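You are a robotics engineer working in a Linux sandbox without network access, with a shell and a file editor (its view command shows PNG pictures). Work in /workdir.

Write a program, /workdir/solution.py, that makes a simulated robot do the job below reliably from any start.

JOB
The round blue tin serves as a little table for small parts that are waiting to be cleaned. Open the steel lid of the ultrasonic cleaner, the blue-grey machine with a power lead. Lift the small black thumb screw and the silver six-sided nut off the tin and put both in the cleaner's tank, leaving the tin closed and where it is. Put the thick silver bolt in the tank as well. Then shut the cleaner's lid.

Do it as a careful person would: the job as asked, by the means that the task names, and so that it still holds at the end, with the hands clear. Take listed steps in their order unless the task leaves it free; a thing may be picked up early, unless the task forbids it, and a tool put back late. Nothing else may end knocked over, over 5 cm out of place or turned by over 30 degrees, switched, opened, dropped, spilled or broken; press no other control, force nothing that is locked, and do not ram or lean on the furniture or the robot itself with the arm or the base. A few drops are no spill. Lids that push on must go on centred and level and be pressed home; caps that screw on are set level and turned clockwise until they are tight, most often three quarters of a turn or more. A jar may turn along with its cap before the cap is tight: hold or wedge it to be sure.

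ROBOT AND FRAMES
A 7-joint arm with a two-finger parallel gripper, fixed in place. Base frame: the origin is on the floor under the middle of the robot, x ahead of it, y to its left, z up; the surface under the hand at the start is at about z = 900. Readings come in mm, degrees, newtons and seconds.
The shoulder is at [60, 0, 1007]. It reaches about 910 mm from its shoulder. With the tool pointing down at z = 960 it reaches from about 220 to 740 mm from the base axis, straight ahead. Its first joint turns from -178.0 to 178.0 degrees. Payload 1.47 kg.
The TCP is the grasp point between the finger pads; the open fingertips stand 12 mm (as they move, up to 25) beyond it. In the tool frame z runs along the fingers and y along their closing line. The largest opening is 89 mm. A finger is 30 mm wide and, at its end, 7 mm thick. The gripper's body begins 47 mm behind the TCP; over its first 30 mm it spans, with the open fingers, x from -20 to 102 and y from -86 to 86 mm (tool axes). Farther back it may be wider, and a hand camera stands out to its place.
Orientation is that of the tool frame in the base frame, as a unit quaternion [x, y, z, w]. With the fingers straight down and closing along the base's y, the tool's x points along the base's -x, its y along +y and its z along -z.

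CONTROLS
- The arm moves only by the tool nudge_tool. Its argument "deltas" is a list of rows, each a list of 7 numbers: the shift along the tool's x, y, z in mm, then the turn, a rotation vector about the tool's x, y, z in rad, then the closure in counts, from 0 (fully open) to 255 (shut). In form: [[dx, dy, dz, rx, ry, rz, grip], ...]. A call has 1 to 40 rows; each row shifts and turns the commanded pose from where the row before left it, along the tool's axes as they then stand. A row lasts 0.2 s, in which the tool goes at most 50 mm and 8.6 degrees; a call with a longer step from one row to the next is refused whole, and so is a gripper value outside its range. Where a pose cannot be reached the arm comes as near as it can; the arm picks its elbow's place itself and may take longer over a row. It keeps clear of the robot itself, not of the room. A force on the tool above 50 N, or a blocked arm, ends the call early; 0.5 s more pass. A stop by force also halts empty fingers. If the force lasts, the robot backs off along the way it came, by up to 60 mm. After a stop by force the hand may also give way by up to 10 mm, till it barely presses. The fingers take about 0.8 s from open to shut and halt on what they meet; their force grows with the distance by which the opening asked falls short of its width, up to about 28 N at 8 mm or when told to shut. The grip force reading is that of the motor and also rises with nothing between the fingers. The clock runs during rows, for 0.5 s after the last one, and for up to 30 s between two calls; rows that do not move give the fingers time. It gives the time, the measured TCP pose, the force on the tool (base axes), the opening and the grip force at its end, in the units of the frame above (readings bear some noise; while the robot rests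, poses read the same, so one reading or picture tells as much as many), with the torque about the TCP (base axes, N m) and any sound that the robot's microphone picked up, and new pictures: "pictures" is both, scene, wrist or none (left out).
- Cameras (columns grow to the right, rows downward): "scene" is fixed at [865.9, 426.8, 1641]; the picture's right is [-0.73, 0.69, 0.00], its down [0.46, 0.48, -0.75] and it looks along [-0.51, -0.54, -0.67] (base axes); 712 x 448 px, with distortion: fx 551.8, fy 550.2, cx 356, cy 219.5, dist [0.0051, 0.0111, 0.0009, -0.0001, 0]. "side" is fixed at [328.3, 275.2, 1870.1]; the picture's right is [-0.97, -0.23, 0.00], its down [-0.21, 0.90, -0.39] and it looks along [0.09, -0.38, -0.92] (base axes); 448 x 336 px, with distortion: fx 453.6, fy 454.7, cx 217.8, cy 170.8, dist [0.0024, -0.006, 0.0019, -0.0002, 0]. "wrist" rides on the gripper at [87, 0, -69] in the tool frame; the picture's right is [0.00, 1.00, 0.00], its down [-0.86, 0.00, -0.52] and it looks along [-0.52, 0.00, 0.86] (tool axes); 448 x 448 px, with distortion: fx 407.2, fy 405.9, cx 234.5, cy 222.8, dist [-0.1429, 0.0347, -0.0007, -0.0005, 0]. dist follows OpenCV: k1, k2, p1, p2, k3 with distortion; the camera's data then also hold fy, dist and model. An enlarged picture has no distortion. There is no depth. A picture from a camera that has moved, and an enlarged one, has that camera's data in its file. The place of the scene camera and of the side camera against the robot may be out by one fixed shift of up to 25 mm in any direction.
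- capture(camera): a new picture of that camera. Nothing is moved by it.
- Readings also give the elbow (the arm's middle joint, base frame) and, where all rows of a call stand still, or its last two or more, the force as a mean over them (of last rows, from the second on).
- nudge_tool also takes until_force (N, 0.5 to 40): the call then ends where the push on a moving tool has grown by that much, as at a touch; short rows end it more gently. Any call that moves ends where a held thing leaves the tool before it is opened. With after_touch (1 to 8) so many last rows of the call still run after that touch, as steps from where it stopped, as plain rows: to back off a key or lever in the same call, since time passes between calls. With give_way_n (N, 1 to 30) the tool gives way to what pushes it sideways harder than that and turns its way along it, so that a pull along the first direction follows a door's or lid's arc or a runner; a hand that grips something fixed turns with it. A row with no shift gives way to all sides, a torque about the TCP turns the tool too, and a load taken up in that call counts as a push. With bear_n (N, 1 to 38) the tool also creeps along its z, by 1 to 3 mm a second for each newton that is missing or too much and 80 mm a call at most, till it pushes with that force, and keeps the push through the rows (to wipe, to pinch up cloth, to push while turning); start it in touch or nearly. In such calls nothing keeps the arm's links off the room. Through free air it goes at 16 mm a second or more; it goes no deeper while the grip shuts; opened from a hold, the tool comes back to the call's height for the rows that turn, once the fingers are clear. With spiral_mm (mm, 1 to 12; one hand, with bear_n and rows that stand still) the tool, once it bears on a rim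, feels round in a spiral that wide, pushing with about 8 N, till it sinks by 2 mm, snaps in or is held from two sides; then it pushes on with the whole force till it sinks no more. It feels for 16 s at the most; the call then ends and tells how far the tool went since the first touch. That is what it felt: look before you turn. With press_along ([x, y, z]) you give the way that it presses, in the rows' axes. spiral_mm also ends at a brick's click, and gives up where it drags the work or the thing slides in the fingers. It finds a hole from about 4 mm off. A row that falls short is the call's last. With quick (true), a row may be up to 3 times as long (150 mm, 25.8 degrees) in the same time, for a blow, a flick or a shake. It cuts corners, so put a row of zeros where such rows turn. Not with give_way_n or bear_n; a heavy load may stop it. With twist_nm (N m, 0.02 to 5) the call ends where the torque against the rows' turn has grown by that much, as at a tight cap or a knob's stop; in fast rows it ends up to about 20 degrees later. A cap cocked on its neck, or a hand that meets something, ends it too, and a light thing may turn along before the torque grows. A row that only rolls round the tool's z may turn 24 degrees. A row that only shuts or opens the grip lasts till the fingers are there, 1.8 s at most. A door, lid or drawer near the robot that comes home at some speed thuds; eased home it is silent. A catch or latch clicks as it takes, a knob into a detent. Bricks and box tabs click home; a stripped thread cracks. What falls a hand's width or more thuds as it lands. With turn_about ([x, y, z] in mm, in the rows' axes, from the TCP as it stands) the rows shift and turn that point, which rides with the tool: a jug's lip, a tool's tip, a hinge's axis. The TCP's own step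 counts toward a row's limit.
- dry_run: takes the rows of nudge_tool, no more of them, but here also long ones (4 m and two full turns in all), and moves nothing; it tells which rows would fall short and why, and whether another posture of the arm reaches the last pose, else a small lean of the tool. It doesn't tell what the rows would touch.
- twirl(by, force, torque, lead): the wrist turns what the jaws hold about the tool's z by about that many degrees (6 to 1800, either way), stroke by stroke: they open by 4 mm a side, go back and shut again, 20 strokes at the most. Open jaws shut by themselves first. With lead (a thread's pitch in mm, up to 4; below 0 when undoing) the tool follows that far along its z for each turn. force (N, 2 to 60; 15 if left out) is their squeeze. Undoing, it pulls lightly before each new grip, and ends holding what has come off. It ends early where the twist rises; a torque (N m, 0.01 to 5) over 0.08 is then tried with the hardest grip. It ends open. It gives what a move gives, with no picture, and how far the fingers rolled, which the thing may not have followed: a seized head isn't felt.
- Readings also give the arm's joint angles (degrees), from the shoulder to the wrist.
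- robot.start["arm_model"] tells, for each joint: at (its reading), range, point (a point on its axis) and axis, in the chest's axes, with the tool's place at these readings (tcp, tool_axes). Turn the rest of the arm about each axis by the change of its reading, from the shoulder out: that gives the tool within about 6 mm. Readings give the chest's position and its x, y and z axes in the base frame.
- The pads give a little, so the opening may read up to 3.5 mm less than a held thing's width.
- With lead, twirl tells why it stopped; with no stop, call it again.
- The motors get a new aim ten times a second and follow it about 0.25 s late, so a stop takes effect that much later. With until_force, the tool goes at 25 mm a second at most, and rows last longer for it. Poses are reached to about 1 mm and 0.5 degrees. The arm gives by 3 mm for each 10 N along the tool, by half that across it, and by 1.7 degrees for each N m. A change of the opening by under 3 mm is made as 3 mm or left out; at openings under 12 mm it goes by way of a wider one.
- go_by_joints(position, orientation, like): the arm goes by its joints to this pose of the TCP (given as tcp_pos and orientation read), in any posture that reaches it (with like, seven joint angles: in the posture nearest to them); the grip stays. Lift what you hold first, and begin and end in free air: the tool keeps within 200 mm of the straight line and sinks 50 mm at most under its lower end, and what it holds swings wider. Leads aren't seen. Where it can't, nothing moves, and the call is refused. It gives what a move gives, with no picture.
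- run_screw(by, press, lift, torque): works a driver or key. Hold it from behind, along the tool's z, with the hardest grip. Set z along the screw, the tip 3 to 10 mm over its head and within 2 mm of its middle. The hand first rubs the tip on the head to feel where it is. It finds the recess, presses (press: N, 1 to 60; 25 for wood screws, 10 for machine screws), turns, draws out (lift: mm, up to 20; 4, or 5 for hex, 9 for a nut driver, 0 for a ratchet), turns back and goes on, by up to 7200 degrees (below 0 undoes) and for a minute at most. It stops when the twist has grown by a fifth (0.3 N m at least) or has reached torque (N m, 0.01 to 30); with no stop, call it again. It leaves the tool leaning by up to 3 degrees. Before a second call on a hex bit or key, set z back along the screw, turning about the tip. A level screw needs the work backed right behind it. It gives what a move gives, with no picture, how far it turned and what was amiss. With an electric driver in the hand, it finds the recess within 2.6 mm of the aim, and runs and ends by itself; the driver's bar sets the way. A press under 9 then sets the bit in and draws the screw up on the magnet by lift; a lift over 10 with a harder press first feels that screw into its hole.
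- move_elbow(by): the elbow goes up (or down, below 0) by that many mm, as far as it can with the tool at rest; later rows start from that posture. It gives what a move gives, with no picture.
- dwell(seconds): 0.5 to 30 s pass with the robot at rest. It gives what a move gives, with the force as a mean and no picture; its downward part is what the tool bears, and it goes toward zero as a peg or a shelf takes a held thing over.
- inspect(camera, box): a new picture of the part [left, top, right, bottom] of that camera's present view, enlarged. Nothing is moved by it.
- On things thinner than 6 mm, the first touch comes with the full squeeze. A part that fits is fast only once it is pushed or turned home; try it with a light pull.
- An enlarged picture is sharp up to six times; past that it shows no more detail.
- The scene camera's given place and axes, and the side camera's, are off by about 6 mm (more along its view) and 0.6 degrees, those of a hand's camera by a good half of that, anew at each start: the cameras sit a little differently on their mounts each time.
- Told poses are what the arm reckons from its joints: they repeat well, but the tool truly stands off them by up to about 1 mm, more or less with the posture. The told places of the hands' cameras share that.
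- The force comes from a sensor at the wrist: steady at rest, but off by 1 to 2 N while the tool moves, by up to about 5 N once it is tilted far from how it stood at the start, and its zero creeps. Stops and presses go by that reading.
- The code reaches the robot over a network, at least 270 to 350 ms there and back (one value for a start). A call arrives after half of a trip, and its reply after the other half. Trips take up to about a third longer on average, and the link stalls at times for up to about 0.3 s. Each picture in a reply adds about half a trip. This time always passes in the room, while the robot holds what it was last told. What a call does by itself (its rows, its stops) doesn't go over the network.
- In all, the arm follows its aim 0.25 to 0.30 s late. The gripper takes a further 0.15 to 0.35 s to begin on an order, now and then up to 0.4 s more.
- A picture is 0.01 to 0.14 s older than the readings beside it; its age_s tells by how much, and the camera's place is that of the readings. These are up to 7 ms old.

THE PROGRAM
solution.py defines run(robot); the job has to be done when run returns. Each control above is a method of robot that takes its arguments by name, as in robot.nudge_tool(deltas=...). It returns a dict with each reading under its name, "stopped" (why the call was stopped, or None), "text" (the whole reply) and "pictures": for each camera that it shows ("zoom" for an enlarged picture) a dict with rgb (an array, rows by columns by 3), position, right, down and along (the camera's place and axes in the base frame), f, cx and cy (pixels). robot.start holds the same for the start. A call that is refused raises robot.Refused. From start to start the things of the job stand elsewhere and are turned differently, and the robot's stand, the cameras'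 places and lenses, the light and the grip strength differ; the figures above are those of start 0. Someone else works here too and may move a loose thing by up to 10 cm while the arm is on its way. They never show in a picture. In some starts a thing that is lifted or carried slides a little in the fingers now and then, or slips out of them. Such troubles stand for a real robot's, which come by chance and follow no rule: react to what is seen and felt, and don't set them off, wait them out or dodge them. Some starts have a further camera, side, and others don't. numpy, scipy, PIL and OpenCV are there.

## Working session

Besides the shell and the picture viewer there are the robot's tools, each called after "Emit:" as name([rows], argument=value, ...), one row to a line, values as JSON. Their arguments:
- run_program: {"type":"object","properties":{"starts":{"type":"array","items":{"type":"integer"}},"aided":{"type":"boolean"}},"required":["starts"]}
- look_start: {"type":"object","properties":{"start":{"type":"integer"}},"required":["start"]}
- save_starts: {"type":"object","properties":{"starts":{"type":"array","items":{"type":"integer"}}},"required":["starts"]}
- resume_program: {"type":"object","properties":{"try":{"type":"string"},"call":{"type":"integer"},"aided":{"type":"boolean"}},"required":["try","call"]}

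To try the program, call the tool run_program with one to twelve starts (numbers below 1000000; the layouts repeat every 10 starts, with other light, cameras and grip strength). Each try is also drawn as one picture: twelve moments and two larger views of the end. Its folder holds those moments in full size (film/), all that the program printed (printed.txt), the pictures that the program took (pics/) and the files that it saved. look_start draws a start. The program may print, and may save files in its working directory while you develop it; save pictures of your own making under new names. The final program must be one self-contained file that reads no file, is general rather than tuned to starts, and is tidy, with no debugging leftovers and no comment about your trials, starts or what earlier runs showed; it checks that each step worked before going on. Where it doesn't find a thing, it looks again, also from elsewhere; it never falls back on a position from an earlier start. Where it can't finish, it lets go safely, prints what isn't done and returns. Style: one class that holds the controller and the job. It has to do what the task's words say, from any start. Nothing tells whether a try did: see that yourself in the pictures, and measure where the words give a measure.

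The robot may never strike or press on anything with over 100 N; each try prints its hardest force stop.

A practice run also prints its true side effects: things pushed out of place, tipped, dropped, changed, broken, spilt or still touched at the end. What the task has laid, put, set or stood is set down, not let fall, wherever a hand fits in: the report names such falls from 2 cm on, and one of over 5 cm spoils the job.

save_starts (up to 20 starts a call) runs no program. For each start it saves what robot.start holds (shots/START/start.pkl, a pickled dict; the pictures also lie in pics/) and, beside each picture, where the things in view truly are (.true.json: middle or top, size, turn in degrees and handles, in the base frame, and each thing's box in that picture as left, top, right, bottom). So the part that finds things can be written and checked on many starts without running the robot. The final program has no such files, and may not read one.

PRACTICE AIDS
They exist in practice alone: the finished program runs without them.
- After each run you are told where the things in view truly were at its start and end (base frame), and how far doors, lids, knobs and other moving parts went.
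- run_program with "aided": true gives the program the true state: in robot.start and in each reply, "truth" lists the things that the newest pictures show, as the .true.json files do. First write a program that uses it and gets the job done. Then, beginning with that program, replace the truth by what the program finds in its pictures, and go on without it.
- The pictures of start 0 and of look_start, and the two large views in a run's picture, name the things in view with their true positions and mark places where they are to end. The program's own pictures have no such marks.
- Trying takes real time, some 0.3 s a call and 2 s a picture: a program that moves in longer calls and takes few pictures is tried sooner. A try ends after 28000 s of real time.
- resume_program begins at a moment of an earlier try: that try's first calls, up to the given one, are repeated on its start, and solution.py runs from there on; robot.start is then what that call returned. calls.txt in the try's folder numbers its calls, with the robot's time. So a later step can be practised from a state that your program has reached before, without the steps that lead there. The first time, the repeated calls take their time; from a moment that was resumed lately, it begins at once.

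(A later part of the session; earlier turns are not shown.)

View /workdir/m_scene_0a.png

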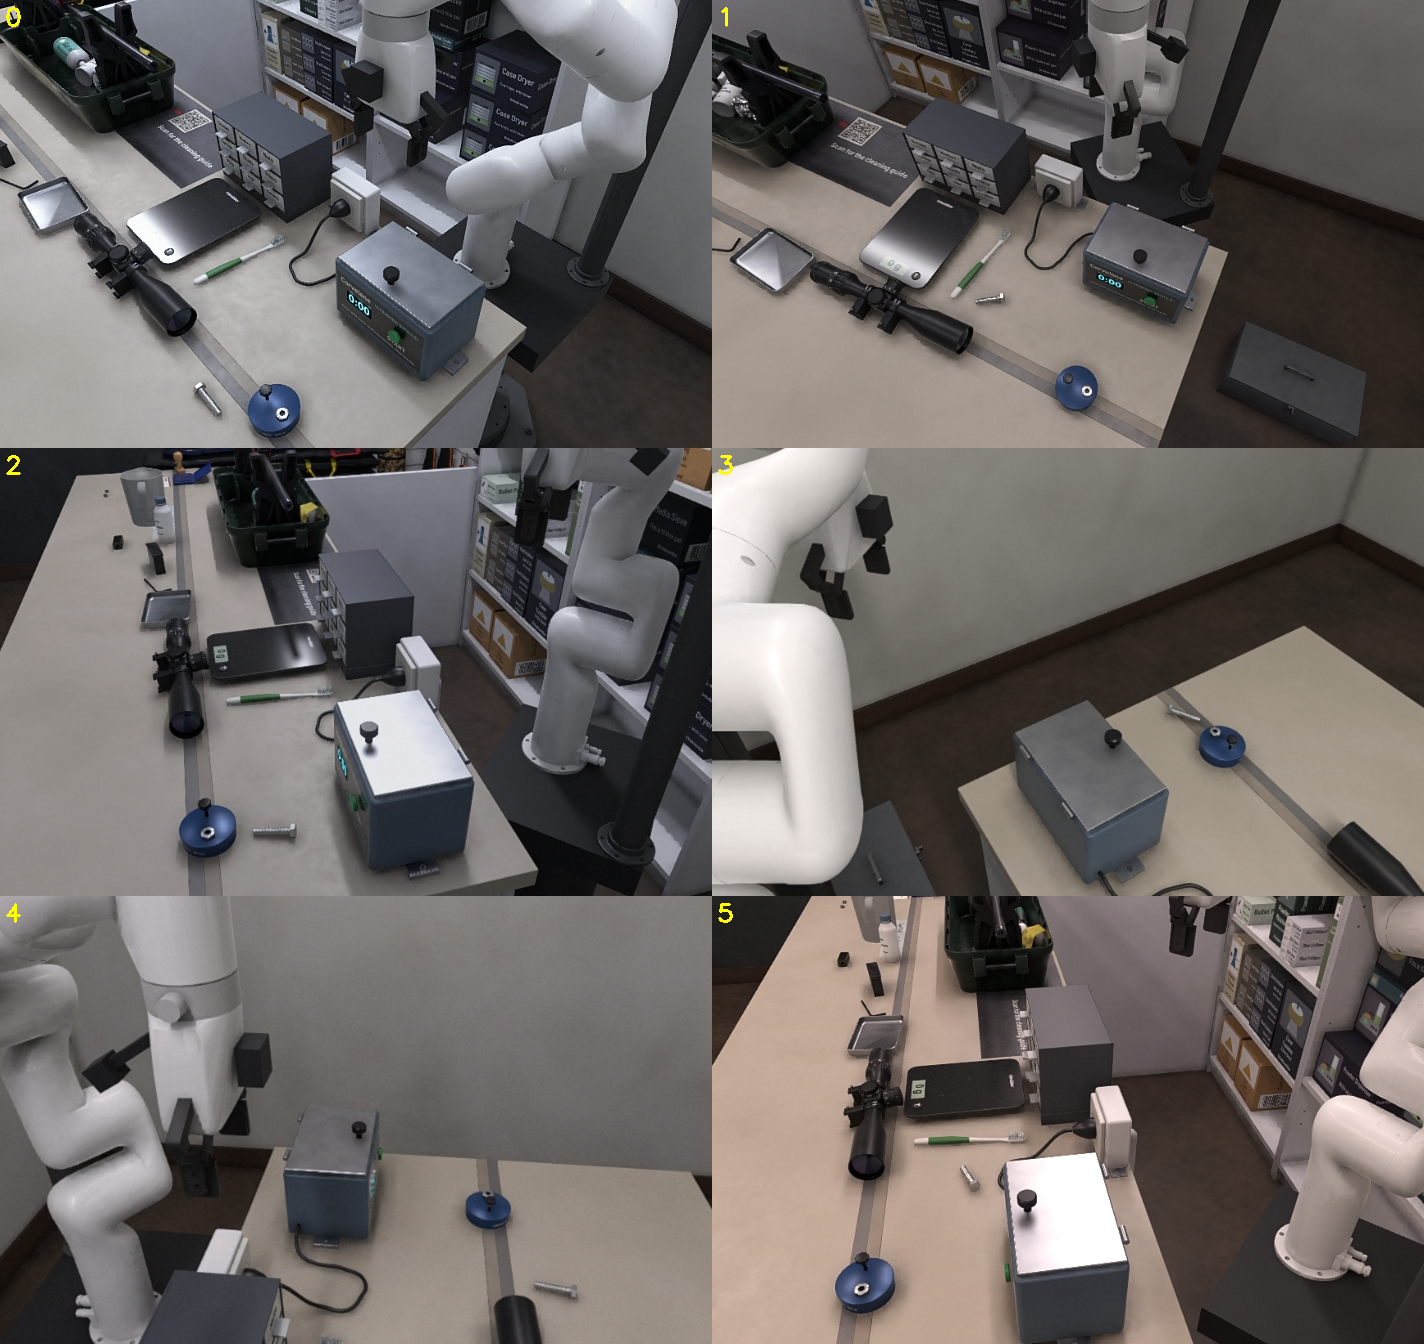

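View /workdir/m_scene_0b.png

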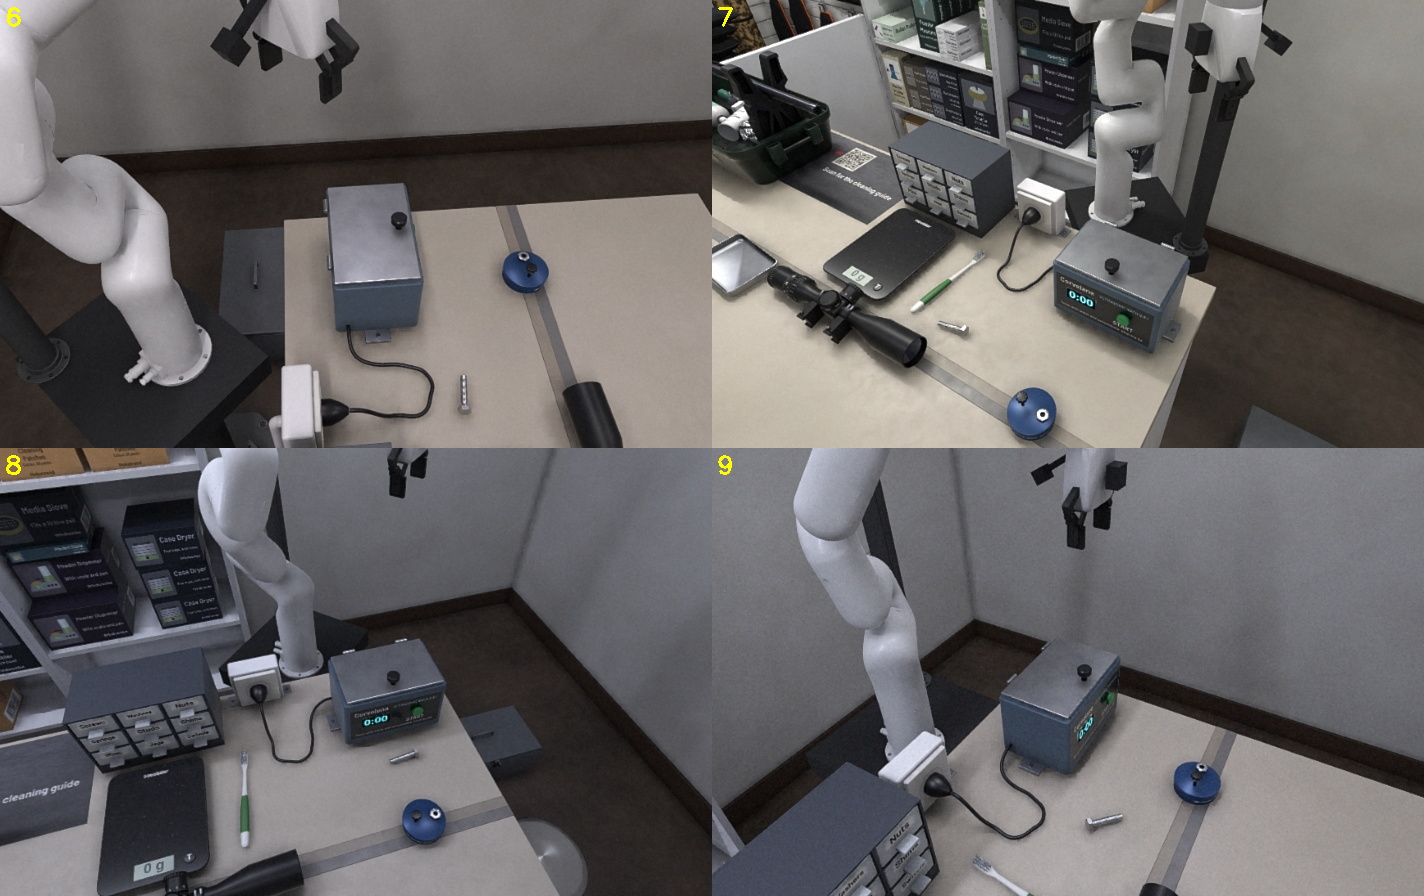

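View /workdir/m_wrist_0.png

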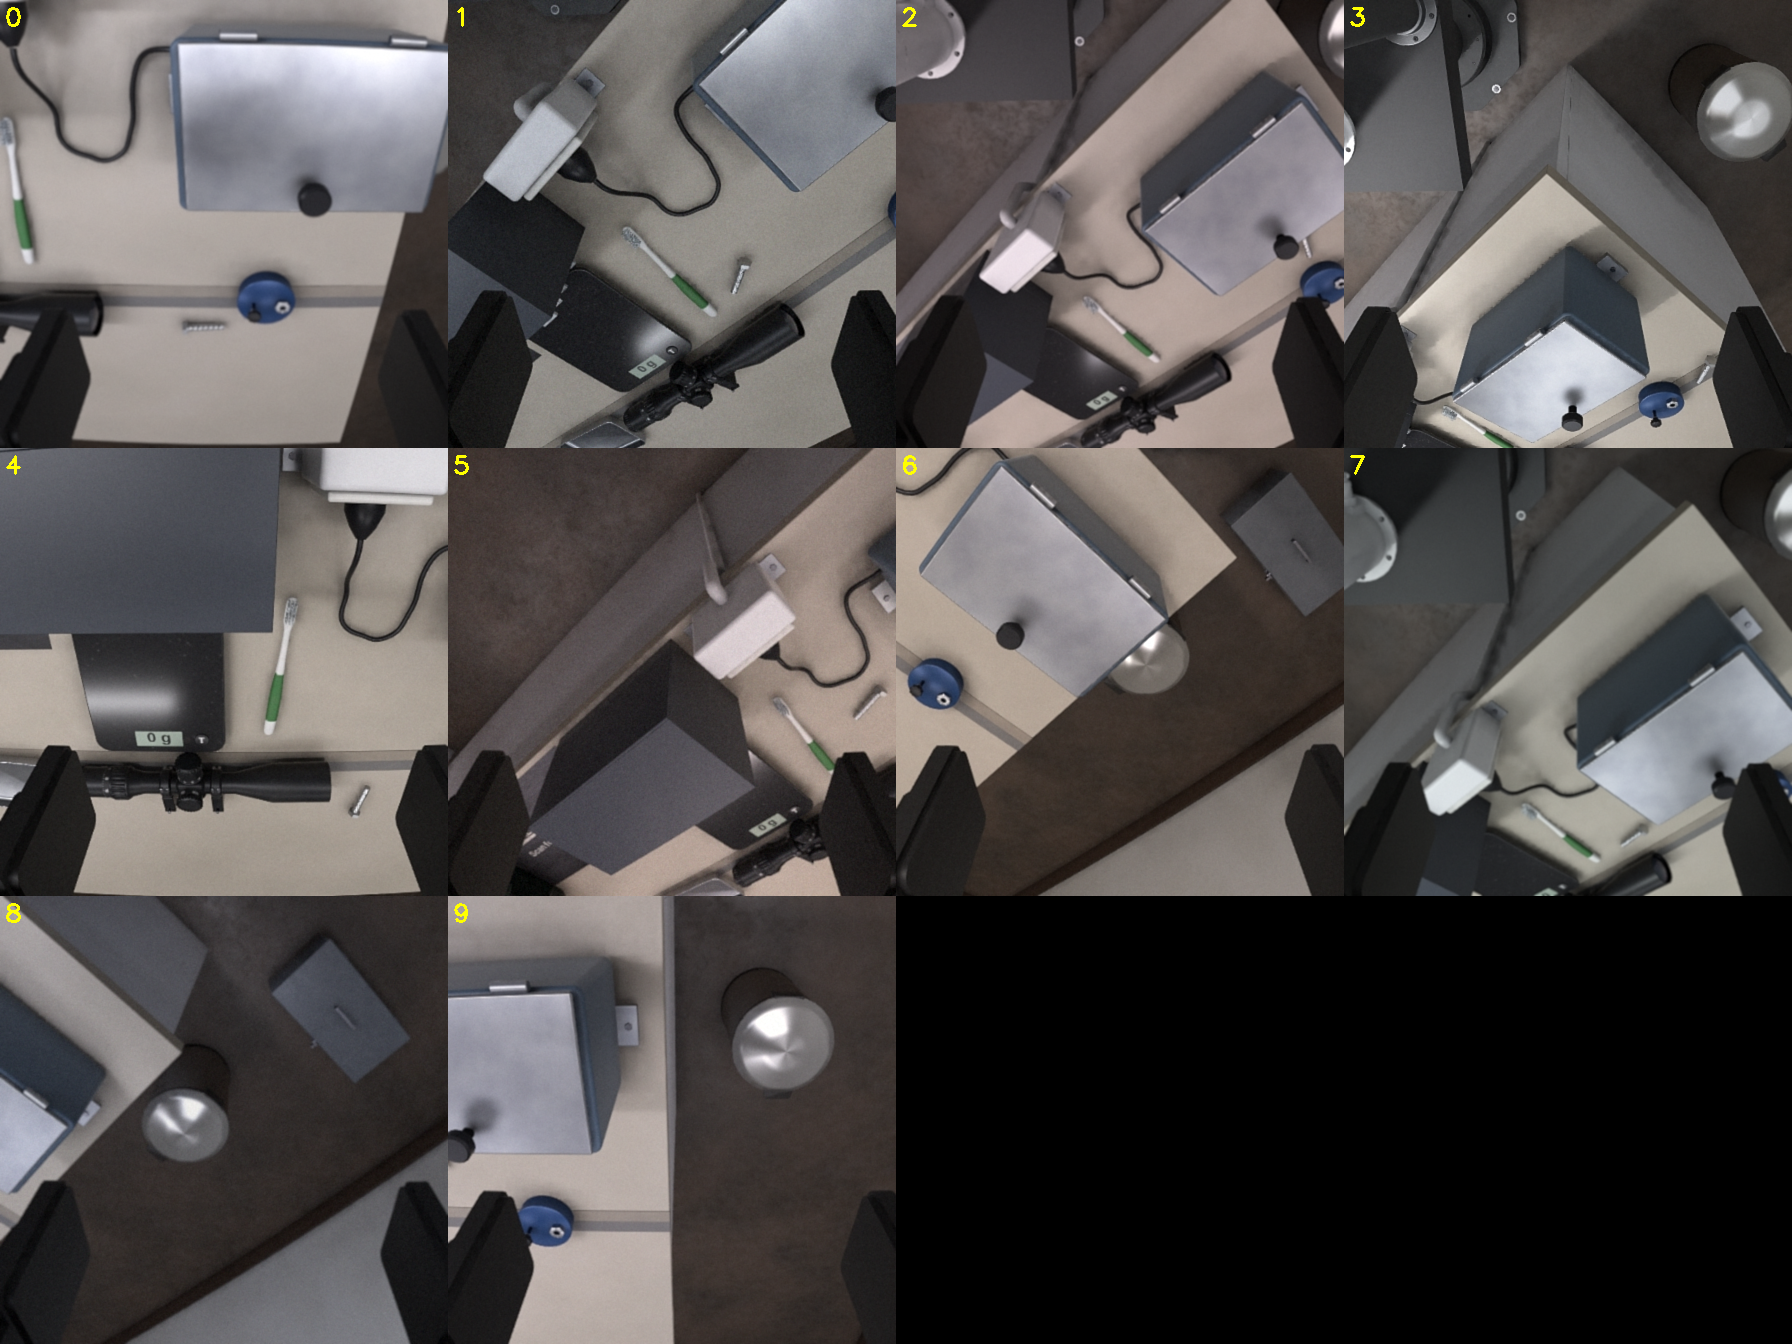

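View /workdir/m_side_0.png

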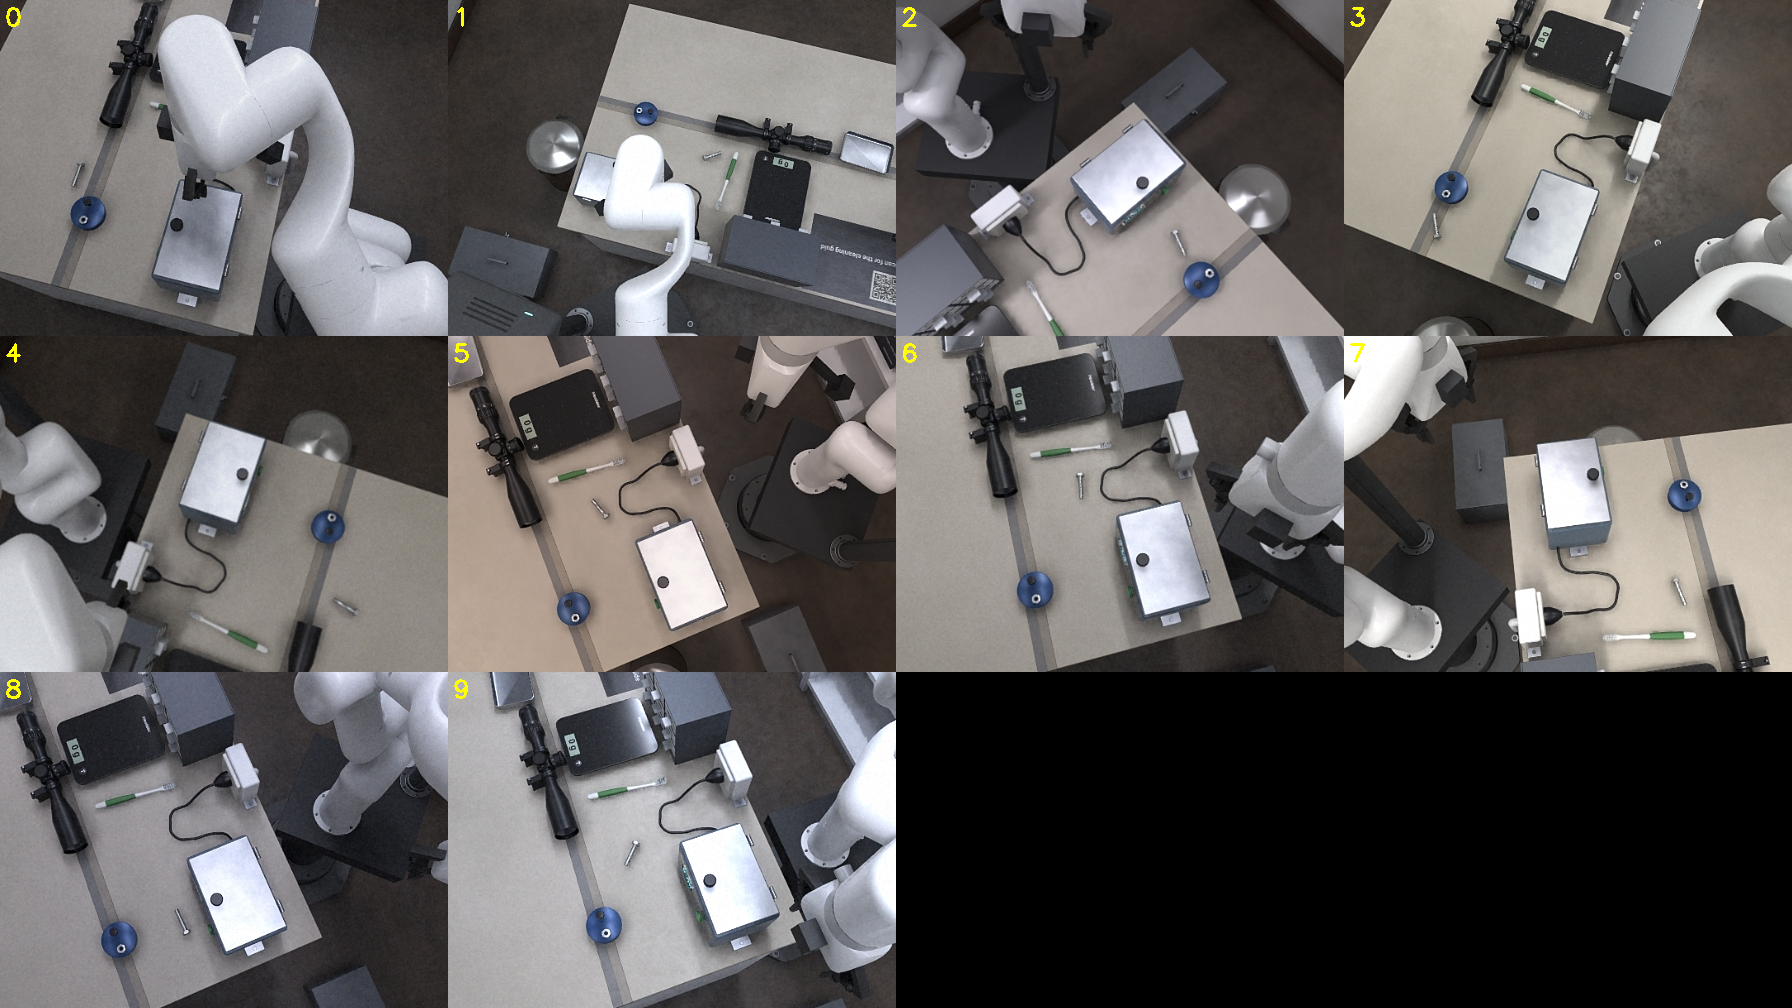

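```bash
mkdir -p /workdir/dev; cd /workdir; cat > dev/base.py <<'E'
import pickle
import numpy as np, cv2
from scipy.spatial.transform import Rotation as Rot
from scipy.optimize import least_squares
np.set_printoptions(precision=1, suppress=True, linewidth=160)
UP = np.array([0, 0, 1.0])
def unit(v):
    v = np.asarray(v, float); return v / np.linalg.norm(v)
def turn(axis, deg):
    return Rot.from_rotvec(unit(axis) * np.radians(deg)).as_matrix()
def down_frame(heading, lean=0.0):
    x = np.array([np.cos(np.radians(heading)), np.sin(np.radians(heading)), 0]); z = -UP
    y = np.cross(z, x)
    R = np.column_stack([x, y, z])
    return R @ turn([0, 1, 0], -lean)
class B:
    def __init__(s, robot):
        s.r = robot; s.last = robot.start; s.grip = 0; s.n = 0
        s.model = robot.start.get('arm_model')
        s.truth = {}
        s.note(robot.start)
    def note(s, rep):
        if 'tcp_pos' in rep: s.last = rep
        for t in rep.get('truth', []) or []: s.truth[t['name']] = t
        return rep
    @property
    def p(s): return np.array(s.last['tcp_pos'], float)
    @property
    def R(s): return Rot.from_quat(s.last['orientation']).as_matrix()
    def fk(s, q):
        m = s.model; R = np.eye(3); t = np.zeros(3)
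        for a, p, q0, qi in zip(m['axis'], m['point'], m['at'], q):
            Ri = turn(a, qi - q0); p = np.array(p)
            t = t + R @ (p - Ri @ p); R = R @ Ri
        return R @ np.array(m['tcp']) + t + np.array(s.r.start['chest position']), R @ np.array(m['tool_axes']).T
    def ik(s, p, R):
        az = np.degrees(np.arctan2(p[1], p[0] - 60))
        hd = np.degrees(np.arctan2(R[1, 0], R[0, 0]))
        q0 = np.array([az, 0, 0, 80, 0, 90, (az - hd + 180) % 360 - 180.0])
        lo, hi = np.array(s.model['range']).T
        def res(q):
            pp, RR = s.fk(q)
            return np.r_[pp - p, 300 * Rot.from_matrix(RR.T @ R).as_rotvec(), 0.02 * q[2], 0.02 * q[4]]
        o = least_squares(res, np.clip(q0, lo + 1, hi - 1), bounds=(lo, hi))
        return o.x, np.linalg.norm(o.fun[:6])
    def joints(s, p, R):
        q, e = s.ik(np.array(p, float), R); print('ik', q, e)
        return s.show(s.note(s.r.go_by_joints(position=[float(v) for v in p], orientation=Rot.from_matrix(R).as_quat().tolist(), like=q.tolist())))
    def rows(s, poses, step=40, dstep=7.5):
        p, R = s.p, s.R; out = []
        for P, Q, g in poses:
            P = np.array(P, float); rv = Rot.from_matrix(R.T @ Q).as_rotvec()
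            n = max(1, int(np.ceil(max(np.linalg.norm(P - p) / step, np.degrees(np.linalg.norm(rv)) / dstep))))
            d = (P - p) / n
            for i in range(n):
                out.append([*(R.T @ d), *(rv / n), g]); R = R @ Rot.from_rotvec(rv / n).as_matrix()
            p = P
        return [[float(v) for v in r] for r in out]
    def path(s, poses, step=40, dstep=7.5, still=0, **kw):
        rows = s.rows(poses, step, dstep); s.grip = poses[-1][2]
        rows += [[0] * 6 + [s.grip]] * still
        while rows:
            rep = s.note(s.r.nudge_tool(deltas=rows[:40], **kw)); rows = rows[40:]
            if rep['stopped']: break
        return s.show(rep)
    def move(s, p, R=None, grip=None, **kw):
        return s.path([(p, s.R if R is None else R, s.grip if grip is None else grip)], **kw)
    def jaws(s, g, n=1, **kw):
        s.grip = g
        return s.show(s.note(s.r.nudge_tool(deltas=[[0] * 6 + [g]] * n, **kw)))
    def show(s, rep):
        print('t %.1f' % rep['time'], 'p', np.array(rep['tcp_pos']), 'F', np.array(rep['contact_force']), 'T', rep['wrist_torque'], 'open', rep['opening'], 'gf', rep['grasp_force'], 'q', np.array(rep['joint angles']), rep['stopped'], rep.get('sound', ''))
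        return rep
    def snap(s, cam, name, box=None):
        rep = s.note(s.r.capture(camera=cam) if box is None else s.r.inspect(camera=cam, box=[int(b) for b in box]))
        pic = rep['pictures'][cam if box is None else 'zoom']
        pickle.dump(dict(pic=pic, truth=dict(s.truth), p=s.p, R=s.R), open(name + '.pkl', 'wb'))
        return pic
    def proj(s, pic, P):
        d = np.atleast_2d(P) - pic['position']
        c = np.stack([d @ pic['right'], d @ pic['down'], d @ pic['along']], 1)
        K = np.array([[pic['f'], 0, pic['cx']], [0, pic.get('fy', pic['f']), pic['cy']], [0, 0, 1]])
        return cv2.projectPoints(c, np.zeros(3), np.zeros(3), K, np.array(pic.get('dist', np.zeros(5)), float))[0].reshape(-1, 2)
E
cat > dev/e1.py <<'E'
def run(robot):
    b = B(robot)
    print(robot.start.keys()); print([m for m in dir(robot) if not m.startswith('_')])
    print(b.fk(b.last['joint angles']), b.p, b.R)
    lid = b.truth['cleaner lid']; piv = np.array(lid['pivot']); out = unit(np.array(lid['centre']) - piv)
    hd = np.degrees(np.arctan2(out[1], out[0]))
    rep = b.joints(piv + out * 150 + [0, 0, 200], down_frame(hd)); print(rep['text'])
    b.snap('wrist', 'a0')
    sc = b.snap('scene', 'a1')
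    u = b.proj(sc, np.array(lid['centre']))[0]
    z = b.snap('scene', 'a2', [u[0] - 90, u[1] - 80, u[0] + 90, u[1] + 100]); print({k: v for k, v in z.items() if k != 'rgb'}, z['rgb'].shape)
    b.move(piv + out * 130 + [0, 0, 110], down_frame(hd))
    b.snap('wrist', 'a3')
    b.move(piv + out * 150 + [0, 0, 70], down_frame(hd, 30))
    b.snap('wrist', 'a4')
    b.move(piv + out * 150 + [0, 0, 150], down_frame(hd))
    tin = np.array(b.truth['paste wax tin']['centre'])
    b.move(tin + [0, 0, 200], down_frame(hd))
    b.snap('wrist', 'a5')
    b.move(tin + [0, 0, 90], down_frame(hd))
    w = b.snap('wrist', 'a6'); u = b.proj(w, tin + [0, 0, 15])[0]
    z = b.snap('wrist', 'a7', [u[0] - 90, u[1] - 90, u[0] + 90, u[1] + 90]); print({k: v for k, v in z.items() if k != 'rgb'}, z['rgb'].shape)
    for g in (50, 100, 150, 180, 200, 220, 255):
        b.jaws(g)
    b.snap('wrist', 'a8')
    b.snap('scene', 'a9')
    for g in (255, 200, 150, 0):
        b.jaws(g)
        P = np.array([560, 50, 1000.]); b.move(P, down_frame(hd))
        if g == 0: continue
        b.move([560, 50, 935.])
        rep = b.move([560, 50, 895.], step=2, until_force=4); print(rep['text'])
        b.move(P)
E
cat dev/base.py dev/e1.py > solution.py
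```

```text
(no output)
```

Emit:
run_program(starts=[0], aided=true)

```text
start 0: the program ran to its end; ended at 53 s after 40 calls; force stops 0; side effects: none; picture: runs/002_start0/film.png
truly, at the start (base frame, mm): cleaner lid middle [396.0, 65.0, 1030.0], turned to -0.0 degrees (shut 0.0, open 100.0); small thumb screw middle [650.0, 34.0, 936.0], turned 90.0 degrees; nut middle [650.0, 70.0, 927.0], turned 90.0 degrees; bolt middle [709.0, -32.0, 909.0], turned 89.0 degrees; paste wax tin middle [650.0, 50.0, 910.0], turned 90.0 degrees; cleaner start key middle [467.0, 107.0, 972.0], slid to -0.0 (shut 0.0, open 3.0); cleaner plug middle [313.0, -180.0, 952.0], turned 90.0 degrees; cleaner lead middle [404.0, -127.0, 914.0]; nuts drawer middle [325.0, -305.0, 1027.0], slid to 0.0 (shut 0.0, open 85.0); shims drawer middle [325.0, -305.0, 982.0], slid to 0.0 (shut 0.0, open 85.0); wax tin lid middle [650.0, 50.0, 919.0], turned 90.0 degrees; nylon cleaning brush middle [510.0, -240.0, 908.0], turned 174.0 degrees; swivels drawer middle [325.0, -305.0, 937.0], slid to 0.0 (shut 0.0, open 85.0); washers drawer middle [325.0, -380.0, 1027.0], slid to 0.0 (shut 0.0, open 85.0)
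truly, at the end (base frame, mm): cleaner lid middle [396.0, 65.0, 1030.0], turned to -0.0 degrees (shut 0.0, open 100.0); small thumb screw middle [650.0, 34.0, 936.0], turned 90.0 degrees; nut middle [650.0, 70.0, 927.0], turned 90.0 degrees; bolt middle [709.0, -32.0, 909.0], turned 89.0 degrees; paste wax tin middle [650.0, 50.0, 910.0], turned 90.0 degrees; cleaner start key middle [467.0, 107.0, 972.0], slid to -0.0 (shut 0.0, open 3.0); wax tin lid middle [650.0, 50.0, 919.0], turned 90.0 degrees; cleaner lead middle [404.0, -127.0, 914.0]; nylon cleaning brush middle [510.0, -240.0, 908.0], turned 174.0 degrees; kitchen scale tare button middle [601.0, -335.0, 919.0], slid to -0.0 (shut 0.0, open 2.0); rifle scope middle [675.0, -342.0, 929.0], turned 92.0 degrees; shims drawer middle [325.0, -305.0, 982.0], slid to 0.0 (shut 0.0, open 85.0); nuts drawer middle [325.0, -305.0, 1027.0], slid to 0.0 (shut 0.0, open 85.0); swivels drawer middle [325.0, -305.0, 937.0], slid to 0.0 (shut 0.0, open 85.0)
truly, parts that move: cleaner lid turns from 0 (shut) to 100 (open) degrees: -0 at the start, -0 to -0 on the way, -0 at the end; cleaner start key slides from 0 (shut) to 3 (open) mm: -0 at the start, -0 to -0 on the way, -0 at the end; nuts drawer slides from 0 (shut) to 85 (open) mm: 0 at the start, 0 to 0 on the way, 0 at the end; shims drawer slides from 0 (shut) to 85 (open) mm: 0 at the start, 0 to 0 on the way, 0 at the end; swivels drawer slides from 0 (shut) to 85 (open) mm: 0 at the start, 0 to 0 on the way, 0 at the end; washers drawer slides from 0 (shut) to 85 (open) mm: 0 at the start, 0 to 0 on the way, 0 at the end; kitchen scale tare button slides from 0 (shut) to 2 (open) mm: -0 at the start, -0 to -0 on the way, -0 at the end
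e tool changed by as much as was asked; the commanded pose now lies on the row's line, as far along as the tool got 
time: 41.6
tcp_pos: [559.8, 50.1, 925.0]
orientation: [1.0, -0.003, -0.002, -0.001]
contact_force: [-0.6, -0.2, 0.8]
wrist_torque: [0.0, 0.0, -0.01]
opening: 18.8
grasp_force: 0.0
joint angles: [6.3, 8.7, -0.7, 113.5, 0.2, 58.0, 5.9]
elbow: [155.0, 9.9, 1289.1]
joints allow a turn about the tool's z of: [170.0, -180.0]
chest position: [-0.0, 0.1, 1007.0]
chest axes: [[1.0, 0.0, 0.0], [0.0, 1.0, 0.0], [0.0, 0.0, 1.0]]
stopped in row 8: the force on the tool changed by as much as was asked; the commanded pose now lies on the row's line, as far along as the tool got
t 42.9 p [560.   50.3 999. ] F [ 0.3  0.  -0.7] T [-0.01, 0.04, 0.0] open 18.8 gf 0.1 q [  6.3   5.2  -0.6 105.4   0.2  69.5   5.9] None 
t 44.5 p [560.   50.1 999.9] F [ 0.  -0.2  0.1] T [0.03, 0.01, 0.0] open 36.8 gf 0.1 q [  6.3   5.2  -0.6 105.3   0.2  69.6   5.9] None 
t 45.5 p [ 559.9   50.3 1000. ] F [ 0.1 -0.1  0. ] T [0.0, 0.02, 0.0] open 36.8 gf 0.1 q [  6.4   4.9  -0.5 105.7  -0.2  69.2   5.7] None 
t 46.8 p [560.5  50.3 935.8] F [ 0.6 -0.1  1. ] T [0.01, 0.06, 0.01] open 36.8 gf 0.0 q [  6.3   7.8  -0.5 112.9  -0.2  59.1   5.8] None 
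t 49.0 p [559.9  50.  924.3] F [-0.1 -0.4  0.9] T [0.06, 0.01, 0.0] open 36.8 gf 0.3 q [  6.3   8.4  -0.5 114.   -0.2  57.3   5.7] stopped in row 7: the force on the tool changed by as much as was asked; the commanded pose now lies on the row's line, as far along as the tool got 
time: 49.0
tcp_pos: [559.9, 50.0, 924.3]
orientation: [1.0, 0.002, 0.002, 0.002]
contact_force: [-0.1, -0.4, 0.9]
wrist_torque: [0.06, 0.01, 0.0]
opening: 36.8
grasp_force: 0.3
joint angles: [6.3, 8.4, -0.5, 114.0, -0.2, 57.3, 5.7]
elbow: [154.0, 10.1, 1289.0]
joints allow a turn about the tool's z of: [170.0, -180.0]
chest position: [-0.0, 0.1, 1007.0]
chest axes: [[1.0, 0.0, 0.0], [0.0, 1.0, 0.0], [0.0, 0.0, 1.0]]
stopped in row 7: the force on the tool changed by as much as was asked; the commanded pose now lies on the row's line, as far along as the tool got
t 50.3 p [559.8  49.8 998.8] F [ 0.   0.1 -0.6] T [-0.03, 0.0, -0.01] open 36.8 gf 0.0 q [  6.2   5.   -0.4 105.8  -0.2  69.    5.7] None 
t 52.1 p [559.7  49.7 999.9] F [ 0.  -0.1  0.2] T [0.0, 0.0, 0.0] open 88.7 gf 0.0 q [  6.2   4.9  -0.4 105.7  -0.2  69.2   5.7] None 
t 53.1 p [560.8  50.5 999.6] F [ 0.  -0.1  0.2] T [-0.01, 0.0, 0.0] open 88.7 gf 0.0 q [  6.1   5.4  -0.5 105.1   0.2  69.6   5.9] None
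```

```bash
cd /workdir; ls runs/002_start0 runs/002_start0/*/; head -c 6500 runs/002_start0/printed.txt; cat runs/002_start0/calls.txt | head -5 | cut -c1-300
cat > dev/mont.py <<'E'
import sys,cv2,numpy as np,pickle
# mont.py out cols size files...
out,cols,size=sys.argv[1],int(sys.argv[2]),int(sys.argv[3])
ims=[]
for f in sys.argv[4:]:
    im=pickle.load(open(f,'rb'))['pic']['rgb'][:,:,::-1].copy() if f.endswith('pkl') else cv2.imread(f)
    k=size/max(im.shape[:2]); im=cv2.resize(im,None,fx=k,fy=k,interpolation=cv2.INTER_AREA if k<1 else cv2.INTER_CUBIC)
    c=np.zeros((size,size,3),np.uint8); c[:im.shape[0],:im.shape[1]]=im[:size,:size]
    cv2.putText(c,'/'.join(f.split('/')[1:])[-34:],(3,14),0,0.45,(0,255,255),1); ims.append((c,im.shape[0]))
h=max(i[1] for i in ims); ims=[i[0][:h] for i in ims]
while len(ims)%cols: ims.append(ims[0]*0)
cv2.imwrite(out,np.vstack([np.hstack(ims[i:i+cols]) for i in range(0,len(ims),cols)]))
E
cd /workdir; python3 dev/mont.py m.png 3 520 runs/002_start0/a{0,2,3,4,5,6,7,8,9}.pkl
```

```text
runs/002_start0:
a0.pkl
a1.pkl
a2.pkl
a3.pkl
a4.pkl
a5.pkl
a6.pkl
a7.pkl
a8.pkl
a9.pkl
calls.txt
film
film.png
pics
printed.txt
solution.py

runs/002_start0/film/:
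00_0s.png
01_4s.png
02_11s.png
03_18s.png
04_24s.png
05_27s.png
06_27s.png
07_34s.png
08_42s.png
09_47s.png
10_52s.png
11_53s.png

runs/002_start0/pics/:
000_scene.json
000_scene.png
000_side.json
000_side.png
000_wrist.json
000_wrist.png
002_wrist.json
002_wrist.png
003_scene.json
003_scene.png
004_zoom.json
004_zoom.png
006_wrist.json
006_wrist.png
008_wrist.json
008_wrist.png
012_wrist.json
012_wrist.png
014_wrist.json
014_wrist.png
015_zoom.json
015_zoom.png
025_wrist.json
025_wrist.png
026_scene.json
026_scene.png
dict_keys(['stopped', 'text', 'time', 'tcp_pos', 'orientation', 'contact_force', 'wrist_torque', 'opening', 'grasp_force', 'joint angles', 'elbow', 'chest position', 'chest axes', 'truth', 'pictures', 'arm_model'])
['Refused', 'start']
(array([ 391.8,    8.2, 1236. ]), array([[-1., -0.,  0.],
       [-0.,  1.,  0.],
       [-0.,  0., -1.]])) [ 391.7    7.8 1236.3] [[-1. -0.  0.]
 [ 0.  1.  0.]
 [-0.  0. -1.]]
ik [  8.8  -1.9  -0.   74.8   0.  107.2   8.9] 1.2416869395172106e-07
t 3.4 p [ 478.1   65.4 1229.7] F [-0.2 -0.1  0.1] T [0.01, -0.03, 0.01] open 88.7 gf 0.0 q [  2.6  -2.    6.1  74.9   0.1 107.    8.8] None 
time: 3.4
tcp_pos: [478.1, 65.4, 1229.7]
orientation: [1.0, -0.001, 0.001, 0.001]
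contact_force: [-0.2, -0.1, 0.1]
wrist_torque: [0.01, -0.03, 0.01]
opening: 88.7
grasp_force: 0.0
joint angles: [2.6, -2.0, 6.1, 74.9, 0.1, 107.0, 8.8]
elbow: [102.0, 7.0, 1302.0]
chest position: [-0.0, 0.1, 1007.0]
chest axes: [[1.0, 0.0, 0.0], [0.0, 1.0, 0.0], [0.0, 0.0, 1.0]]
{'position': array([ 865.9,  426.8, 1641. ]), 'right': array([-0.7,  0.7,  0. ]), 'down': array([ 0.5,  0.5, -0.7]), 'along': array([-0.5, -0.5, -0.7]), 'f': 1373.6, 'cx': 206.5, 'cy': 96.1, 'age_s': 0.044} (449, 712, 3)
t 6.3 p [ 457.3   64.7 1140.8] F [ 0.2 -0.1  0.1] T [0.01, 0.03, 0.0] open 88.7 gf 0.1 q [  8.5 -13.    0.6 102.    0.1  91.    9.2] None 
t 8.8 p [ 478.5   65.3 1099.8] F [ 0.  -0.1  0.3] T [0.01, 0.01, -0.02] open 88.7 gf 0.0 q [  7.   17.6  -0.6  71.9   4.1 120.5   7.2] None 
t 11.1 p [ 477.7   65.  1179. ] F [ 0.2 -0.2  0.1] T [0.02, 0.02, -0.01] open 88.7 gf 0.1 q [ 8.5 -6.6  0.3 88.9 -0.1 97.9  8.7] None 
t 13.1 p [ 650.6   49.8 1111.1] F [ 0.   0.1 -0.3] T [-0.01, -0.01, 0.0] open 88.7 gf 0.0 q [ 5.5 28.  -1.3 55.3  0.8 96.4  4.4] None 
t 15.3 p [649.6  49.8 999.9] F [-0.1  0.1  0.2] T [-0.01, 0.0, 0.0] open 88.7 gf 0.2 q [ 5.9 23.4 -1.3 80.8  0.3 75.8  4.9] None 
{'position': array([ 736. ,   50.3, 1070.2]), 'right': array([-0., -1.,  0.]), 'down': array([-0.9,  0. ,  0.5]), 'along': array([-0.5, -0. , -0.9]), 'f': 995.7, 'cx': 227.5, 'cy': 230.8, 'age_s': 0.044} (448, 448, 3)
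t 17.8 p [ 649.6   49.8 1000.4] F [-0.1  0.   0.1] T [0.0, -0.01, 0.01] open 71.9 gf 0.0 q [ 5.9 23.3 -1.3 80.8  0.3 75.8  4.9] None 
t 19.4 p [ 649.6   49.8 1000.4] F [ 0.  -0.1  0.3] T [0.01, 0.0, 0.0] open 53.9 gf 0.1 q [ 5.9 23.3 -1.3 80.8  0.3 75.8  4.9] None 
t 20.9 p [ 649.6   49.8 1000.4] F [-0.3 -0.1  0. ] T [0.0, -0.05, 0.0] open 36.8 gf 0.0 q [ 5.9 23.3 -1.3 80.8  0.3 75.8  4.9] None 
t 22.3 p [ 649.6   49.8 1000.4] F [-0.2 -0.1 -0.1] T [0.01, -0.03, -0.01] open 26.1 gf 0.1 q [ 5.9 23.3 -1.3 80.8  0.3 75.8  4.9] None 
t 23.8 p [ 649.6   49.8 1000.4] F [-0.1  0.1  0. ] T [-0.02, -0.01, 0.0] open 18.8 gf 0.0 q [ 5.9 23.3 -1.3 80.8  0.3 75.8  4.9] None 
t 25.2 p [ 649.6   49.8 1000.4] F [ 0.1 -0.2  0.2] T [0.02, 0.01, 0.0] open 11.9 gf 0.0 q [ 5.9 23.3 -1.3 80.8  0.3 75.8  4.9] None 
t 26.6 p [ 649.6   49.8 1000.4] F [0.  0.  0.2] T [-0.01, 0.0, 0.0] open 0.0 gf 22.3 q [ 5.9 23.3 -1.3 80.8  0.3 75.8  4.9] None 
t 28.6 p [ 649.6   49.8 1000.4] F [ 0.  -0.1  0.1] T [0.01, 0.0, 0.0] open 0.0 gf 22.8 q [ 5.9 23.3 -1.3 80.8  0.3 75.8  4.9] None 
t 30.2 p [ 560.4   49.9 1000.1] F [0.  0.1 0.4] T [-0.01, 0.0, 0.0] open 0.0 gf 22.6 q [  6.5   5.3  -0.9 105.2   0.2  69.6   5.3] None 
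t 31.6 p [559.5  50.2 934.4] F [-0.1 -0.2 -0.2] T [0.02, -0.01, 0.01] open 0.0 gf 22.8 q [  6.5   8.   -0.8 112.7   0.3  59.5   5.3] None 
t 34.2 p [559.9  49.8 923.9] F [-0.2  0.   1. ] T [-0.01, 0.04, -0.01] open 0.0 gf 22.8 q [  6.4   8.7  -0.8 113.6   0.3  57.8   5.3] stopped in row 9: the force on the tool changed by as much as was asked; the commanded pose now lies on the row's line, as far along as the tool got 
time: 34.2
tcp_pos: [559.9, 49.8, 923.9]
orientation: [1.0, 0.002, -0.002, -0.001]
contact_force: [-0.2, 0.0, 1.0]
wrist_torque: [-0.01, 0.04, -0.01]
opening: 0.0
grasp_force: 22.8
joint angles: [6.4, 8.7, -0.8, 113.6, 0.3, 57.8, 5.3]
elbow: [156.2, 10.0, 1289.0]
joints allow a turn about the tool's z of: [170.0, -180.0]
chest position: [-0.0, 0.1, 1007.0]
chest axes: [[1.0, 0.0, 0.0], [0.0, 1.0, 0.0], [0.0, 0.0, 1.0]]
stopped in row 9: the force on the tool changed by as much as was asked; the commanded pose now lies on the row's line, as far along as the tool got
t 35.4 p [559.5  50.5 999.2] F [ 0.1 -0.1 -0.3] T [0.01, 0.02, 0.01] open 0.0 gf 22.9 q [  6.4   5.2  -0.7 105.5   0.2  69.5   5.4] None 
t 36.8 p [559.6  50.5 999.9] F [ 0.  -0.2  0. ] T [0.03, 0.01, 0.0] open 18.8 gf 0.2 q [  6.4   5.2  -0.7 105.3   0.2  69.7   5.4] None 
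t 37.9 p [ 560.3   49.8 1000.1] F [-0.4 -0.1 -0.2] T [0.01, -0.06, 0.0] open 18.8 gf 0.0 q [  6.4   5.3  -0.8 105.1   0.2  69.7   5.9] None 
t 39.1 p [559.9  49.8 935.3] F [0.  0.  0.3] T [0.0, 0.01, 0.01] open 18.8 gf 0.0 q [  6.3   8.   -0.7 112.6   0.2  59.5   5.8] None 
t 41.6 p [559.8  50.1 925. ] F [-0.6 -0.2  0.8] T [0.0, 0.0, -0.01] open 18.8 gf 0.0 q [  6.3   8.7  -0.7 113.5   0.2  58.    5.9] stopped in row 8: the force on the tool changed by as much as was asked; the commanded pose now lies on the row's line, as far along as the tool got 
time: 41.6
tcp_pos: [559.8, 50.1, 925.0]
orientation: [1.0, -0.003, -0.002, -0.001]
contact_force: [-0.6, -0.2, 0.8]
wrist_torque: [0.0, 0.0, -0.01]
opening: 18.8
grasp_force: 0.0
joint angles: [6.3, 8.7, -0.7, 113.5, 0.2, 58.0, 5.9]
elbow: [155.0, 9.9, 1289.1]
joints allow a turn about the tool's z of: [170.0, -180.0]
chest position: [-0.0, 0.1, 1007.0]
chest axes: [[1.0, 0.0, 0.0], [0.0, 1.0, 0.0], [0.0, 0.0, 1.0]]
stopped in row 8: the force on the tool changed by as much as was asked; the commanded pose now lies on the row's line, as far along as the tool got
t 42.9 p [560.   50.3 999. ] F [ 0.3  0.  -0.7] T [-0.01, 0.04, 0.0] open 18.8 gf 0.1 q [  6.3   5.2  -0.6 105.4   0.2  69.5   5.9] None 
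t 44.5 p [560.   50.1 999.9] F [ 0.  -0.2  0.1] T [0.03, 0.01, 0.0] open 36.8 gf 0.1 q [  6.3   5.2  -0.6 105.3   0.2  69.6   5.9] None 
t 45.5 p [ 559.9   50.3 1000. ] F [ 0.1 -0.1  0. ] T [0.0, 0.02, 0.0] open 36.8 gf 0.1 q [  6.4   4.9  -0.5 105.7  -0.2  69.2   5.7] None 
t 46.8 p [560.5  50.3 935.8] F [ 0.6 -0.1  1. ] T [0.01, 0.06, 0.01] open 36.8 gf 0.0 q [  6.3   7.8  -0.5 112.9  -0.2  59.1   5.8] None 
t 49.0 p [559.9  50.  924.3] F [-0.1 -0.4  0.9] T [0.06, 0.01, 0.0] open 36.8 gf 0.3 q [  6.3   8.4  -0.5 114.   -0.2  57.3   5.7] stopped in row 7: the force on the tool changed by as much as was asked; the commanded pose now lies on the row's 1 3.4 s go_by_joints
2 3.8 s capture
3 4.2 s capture
4 4.7 s inspect
5 6.3 s nudge_tool
```

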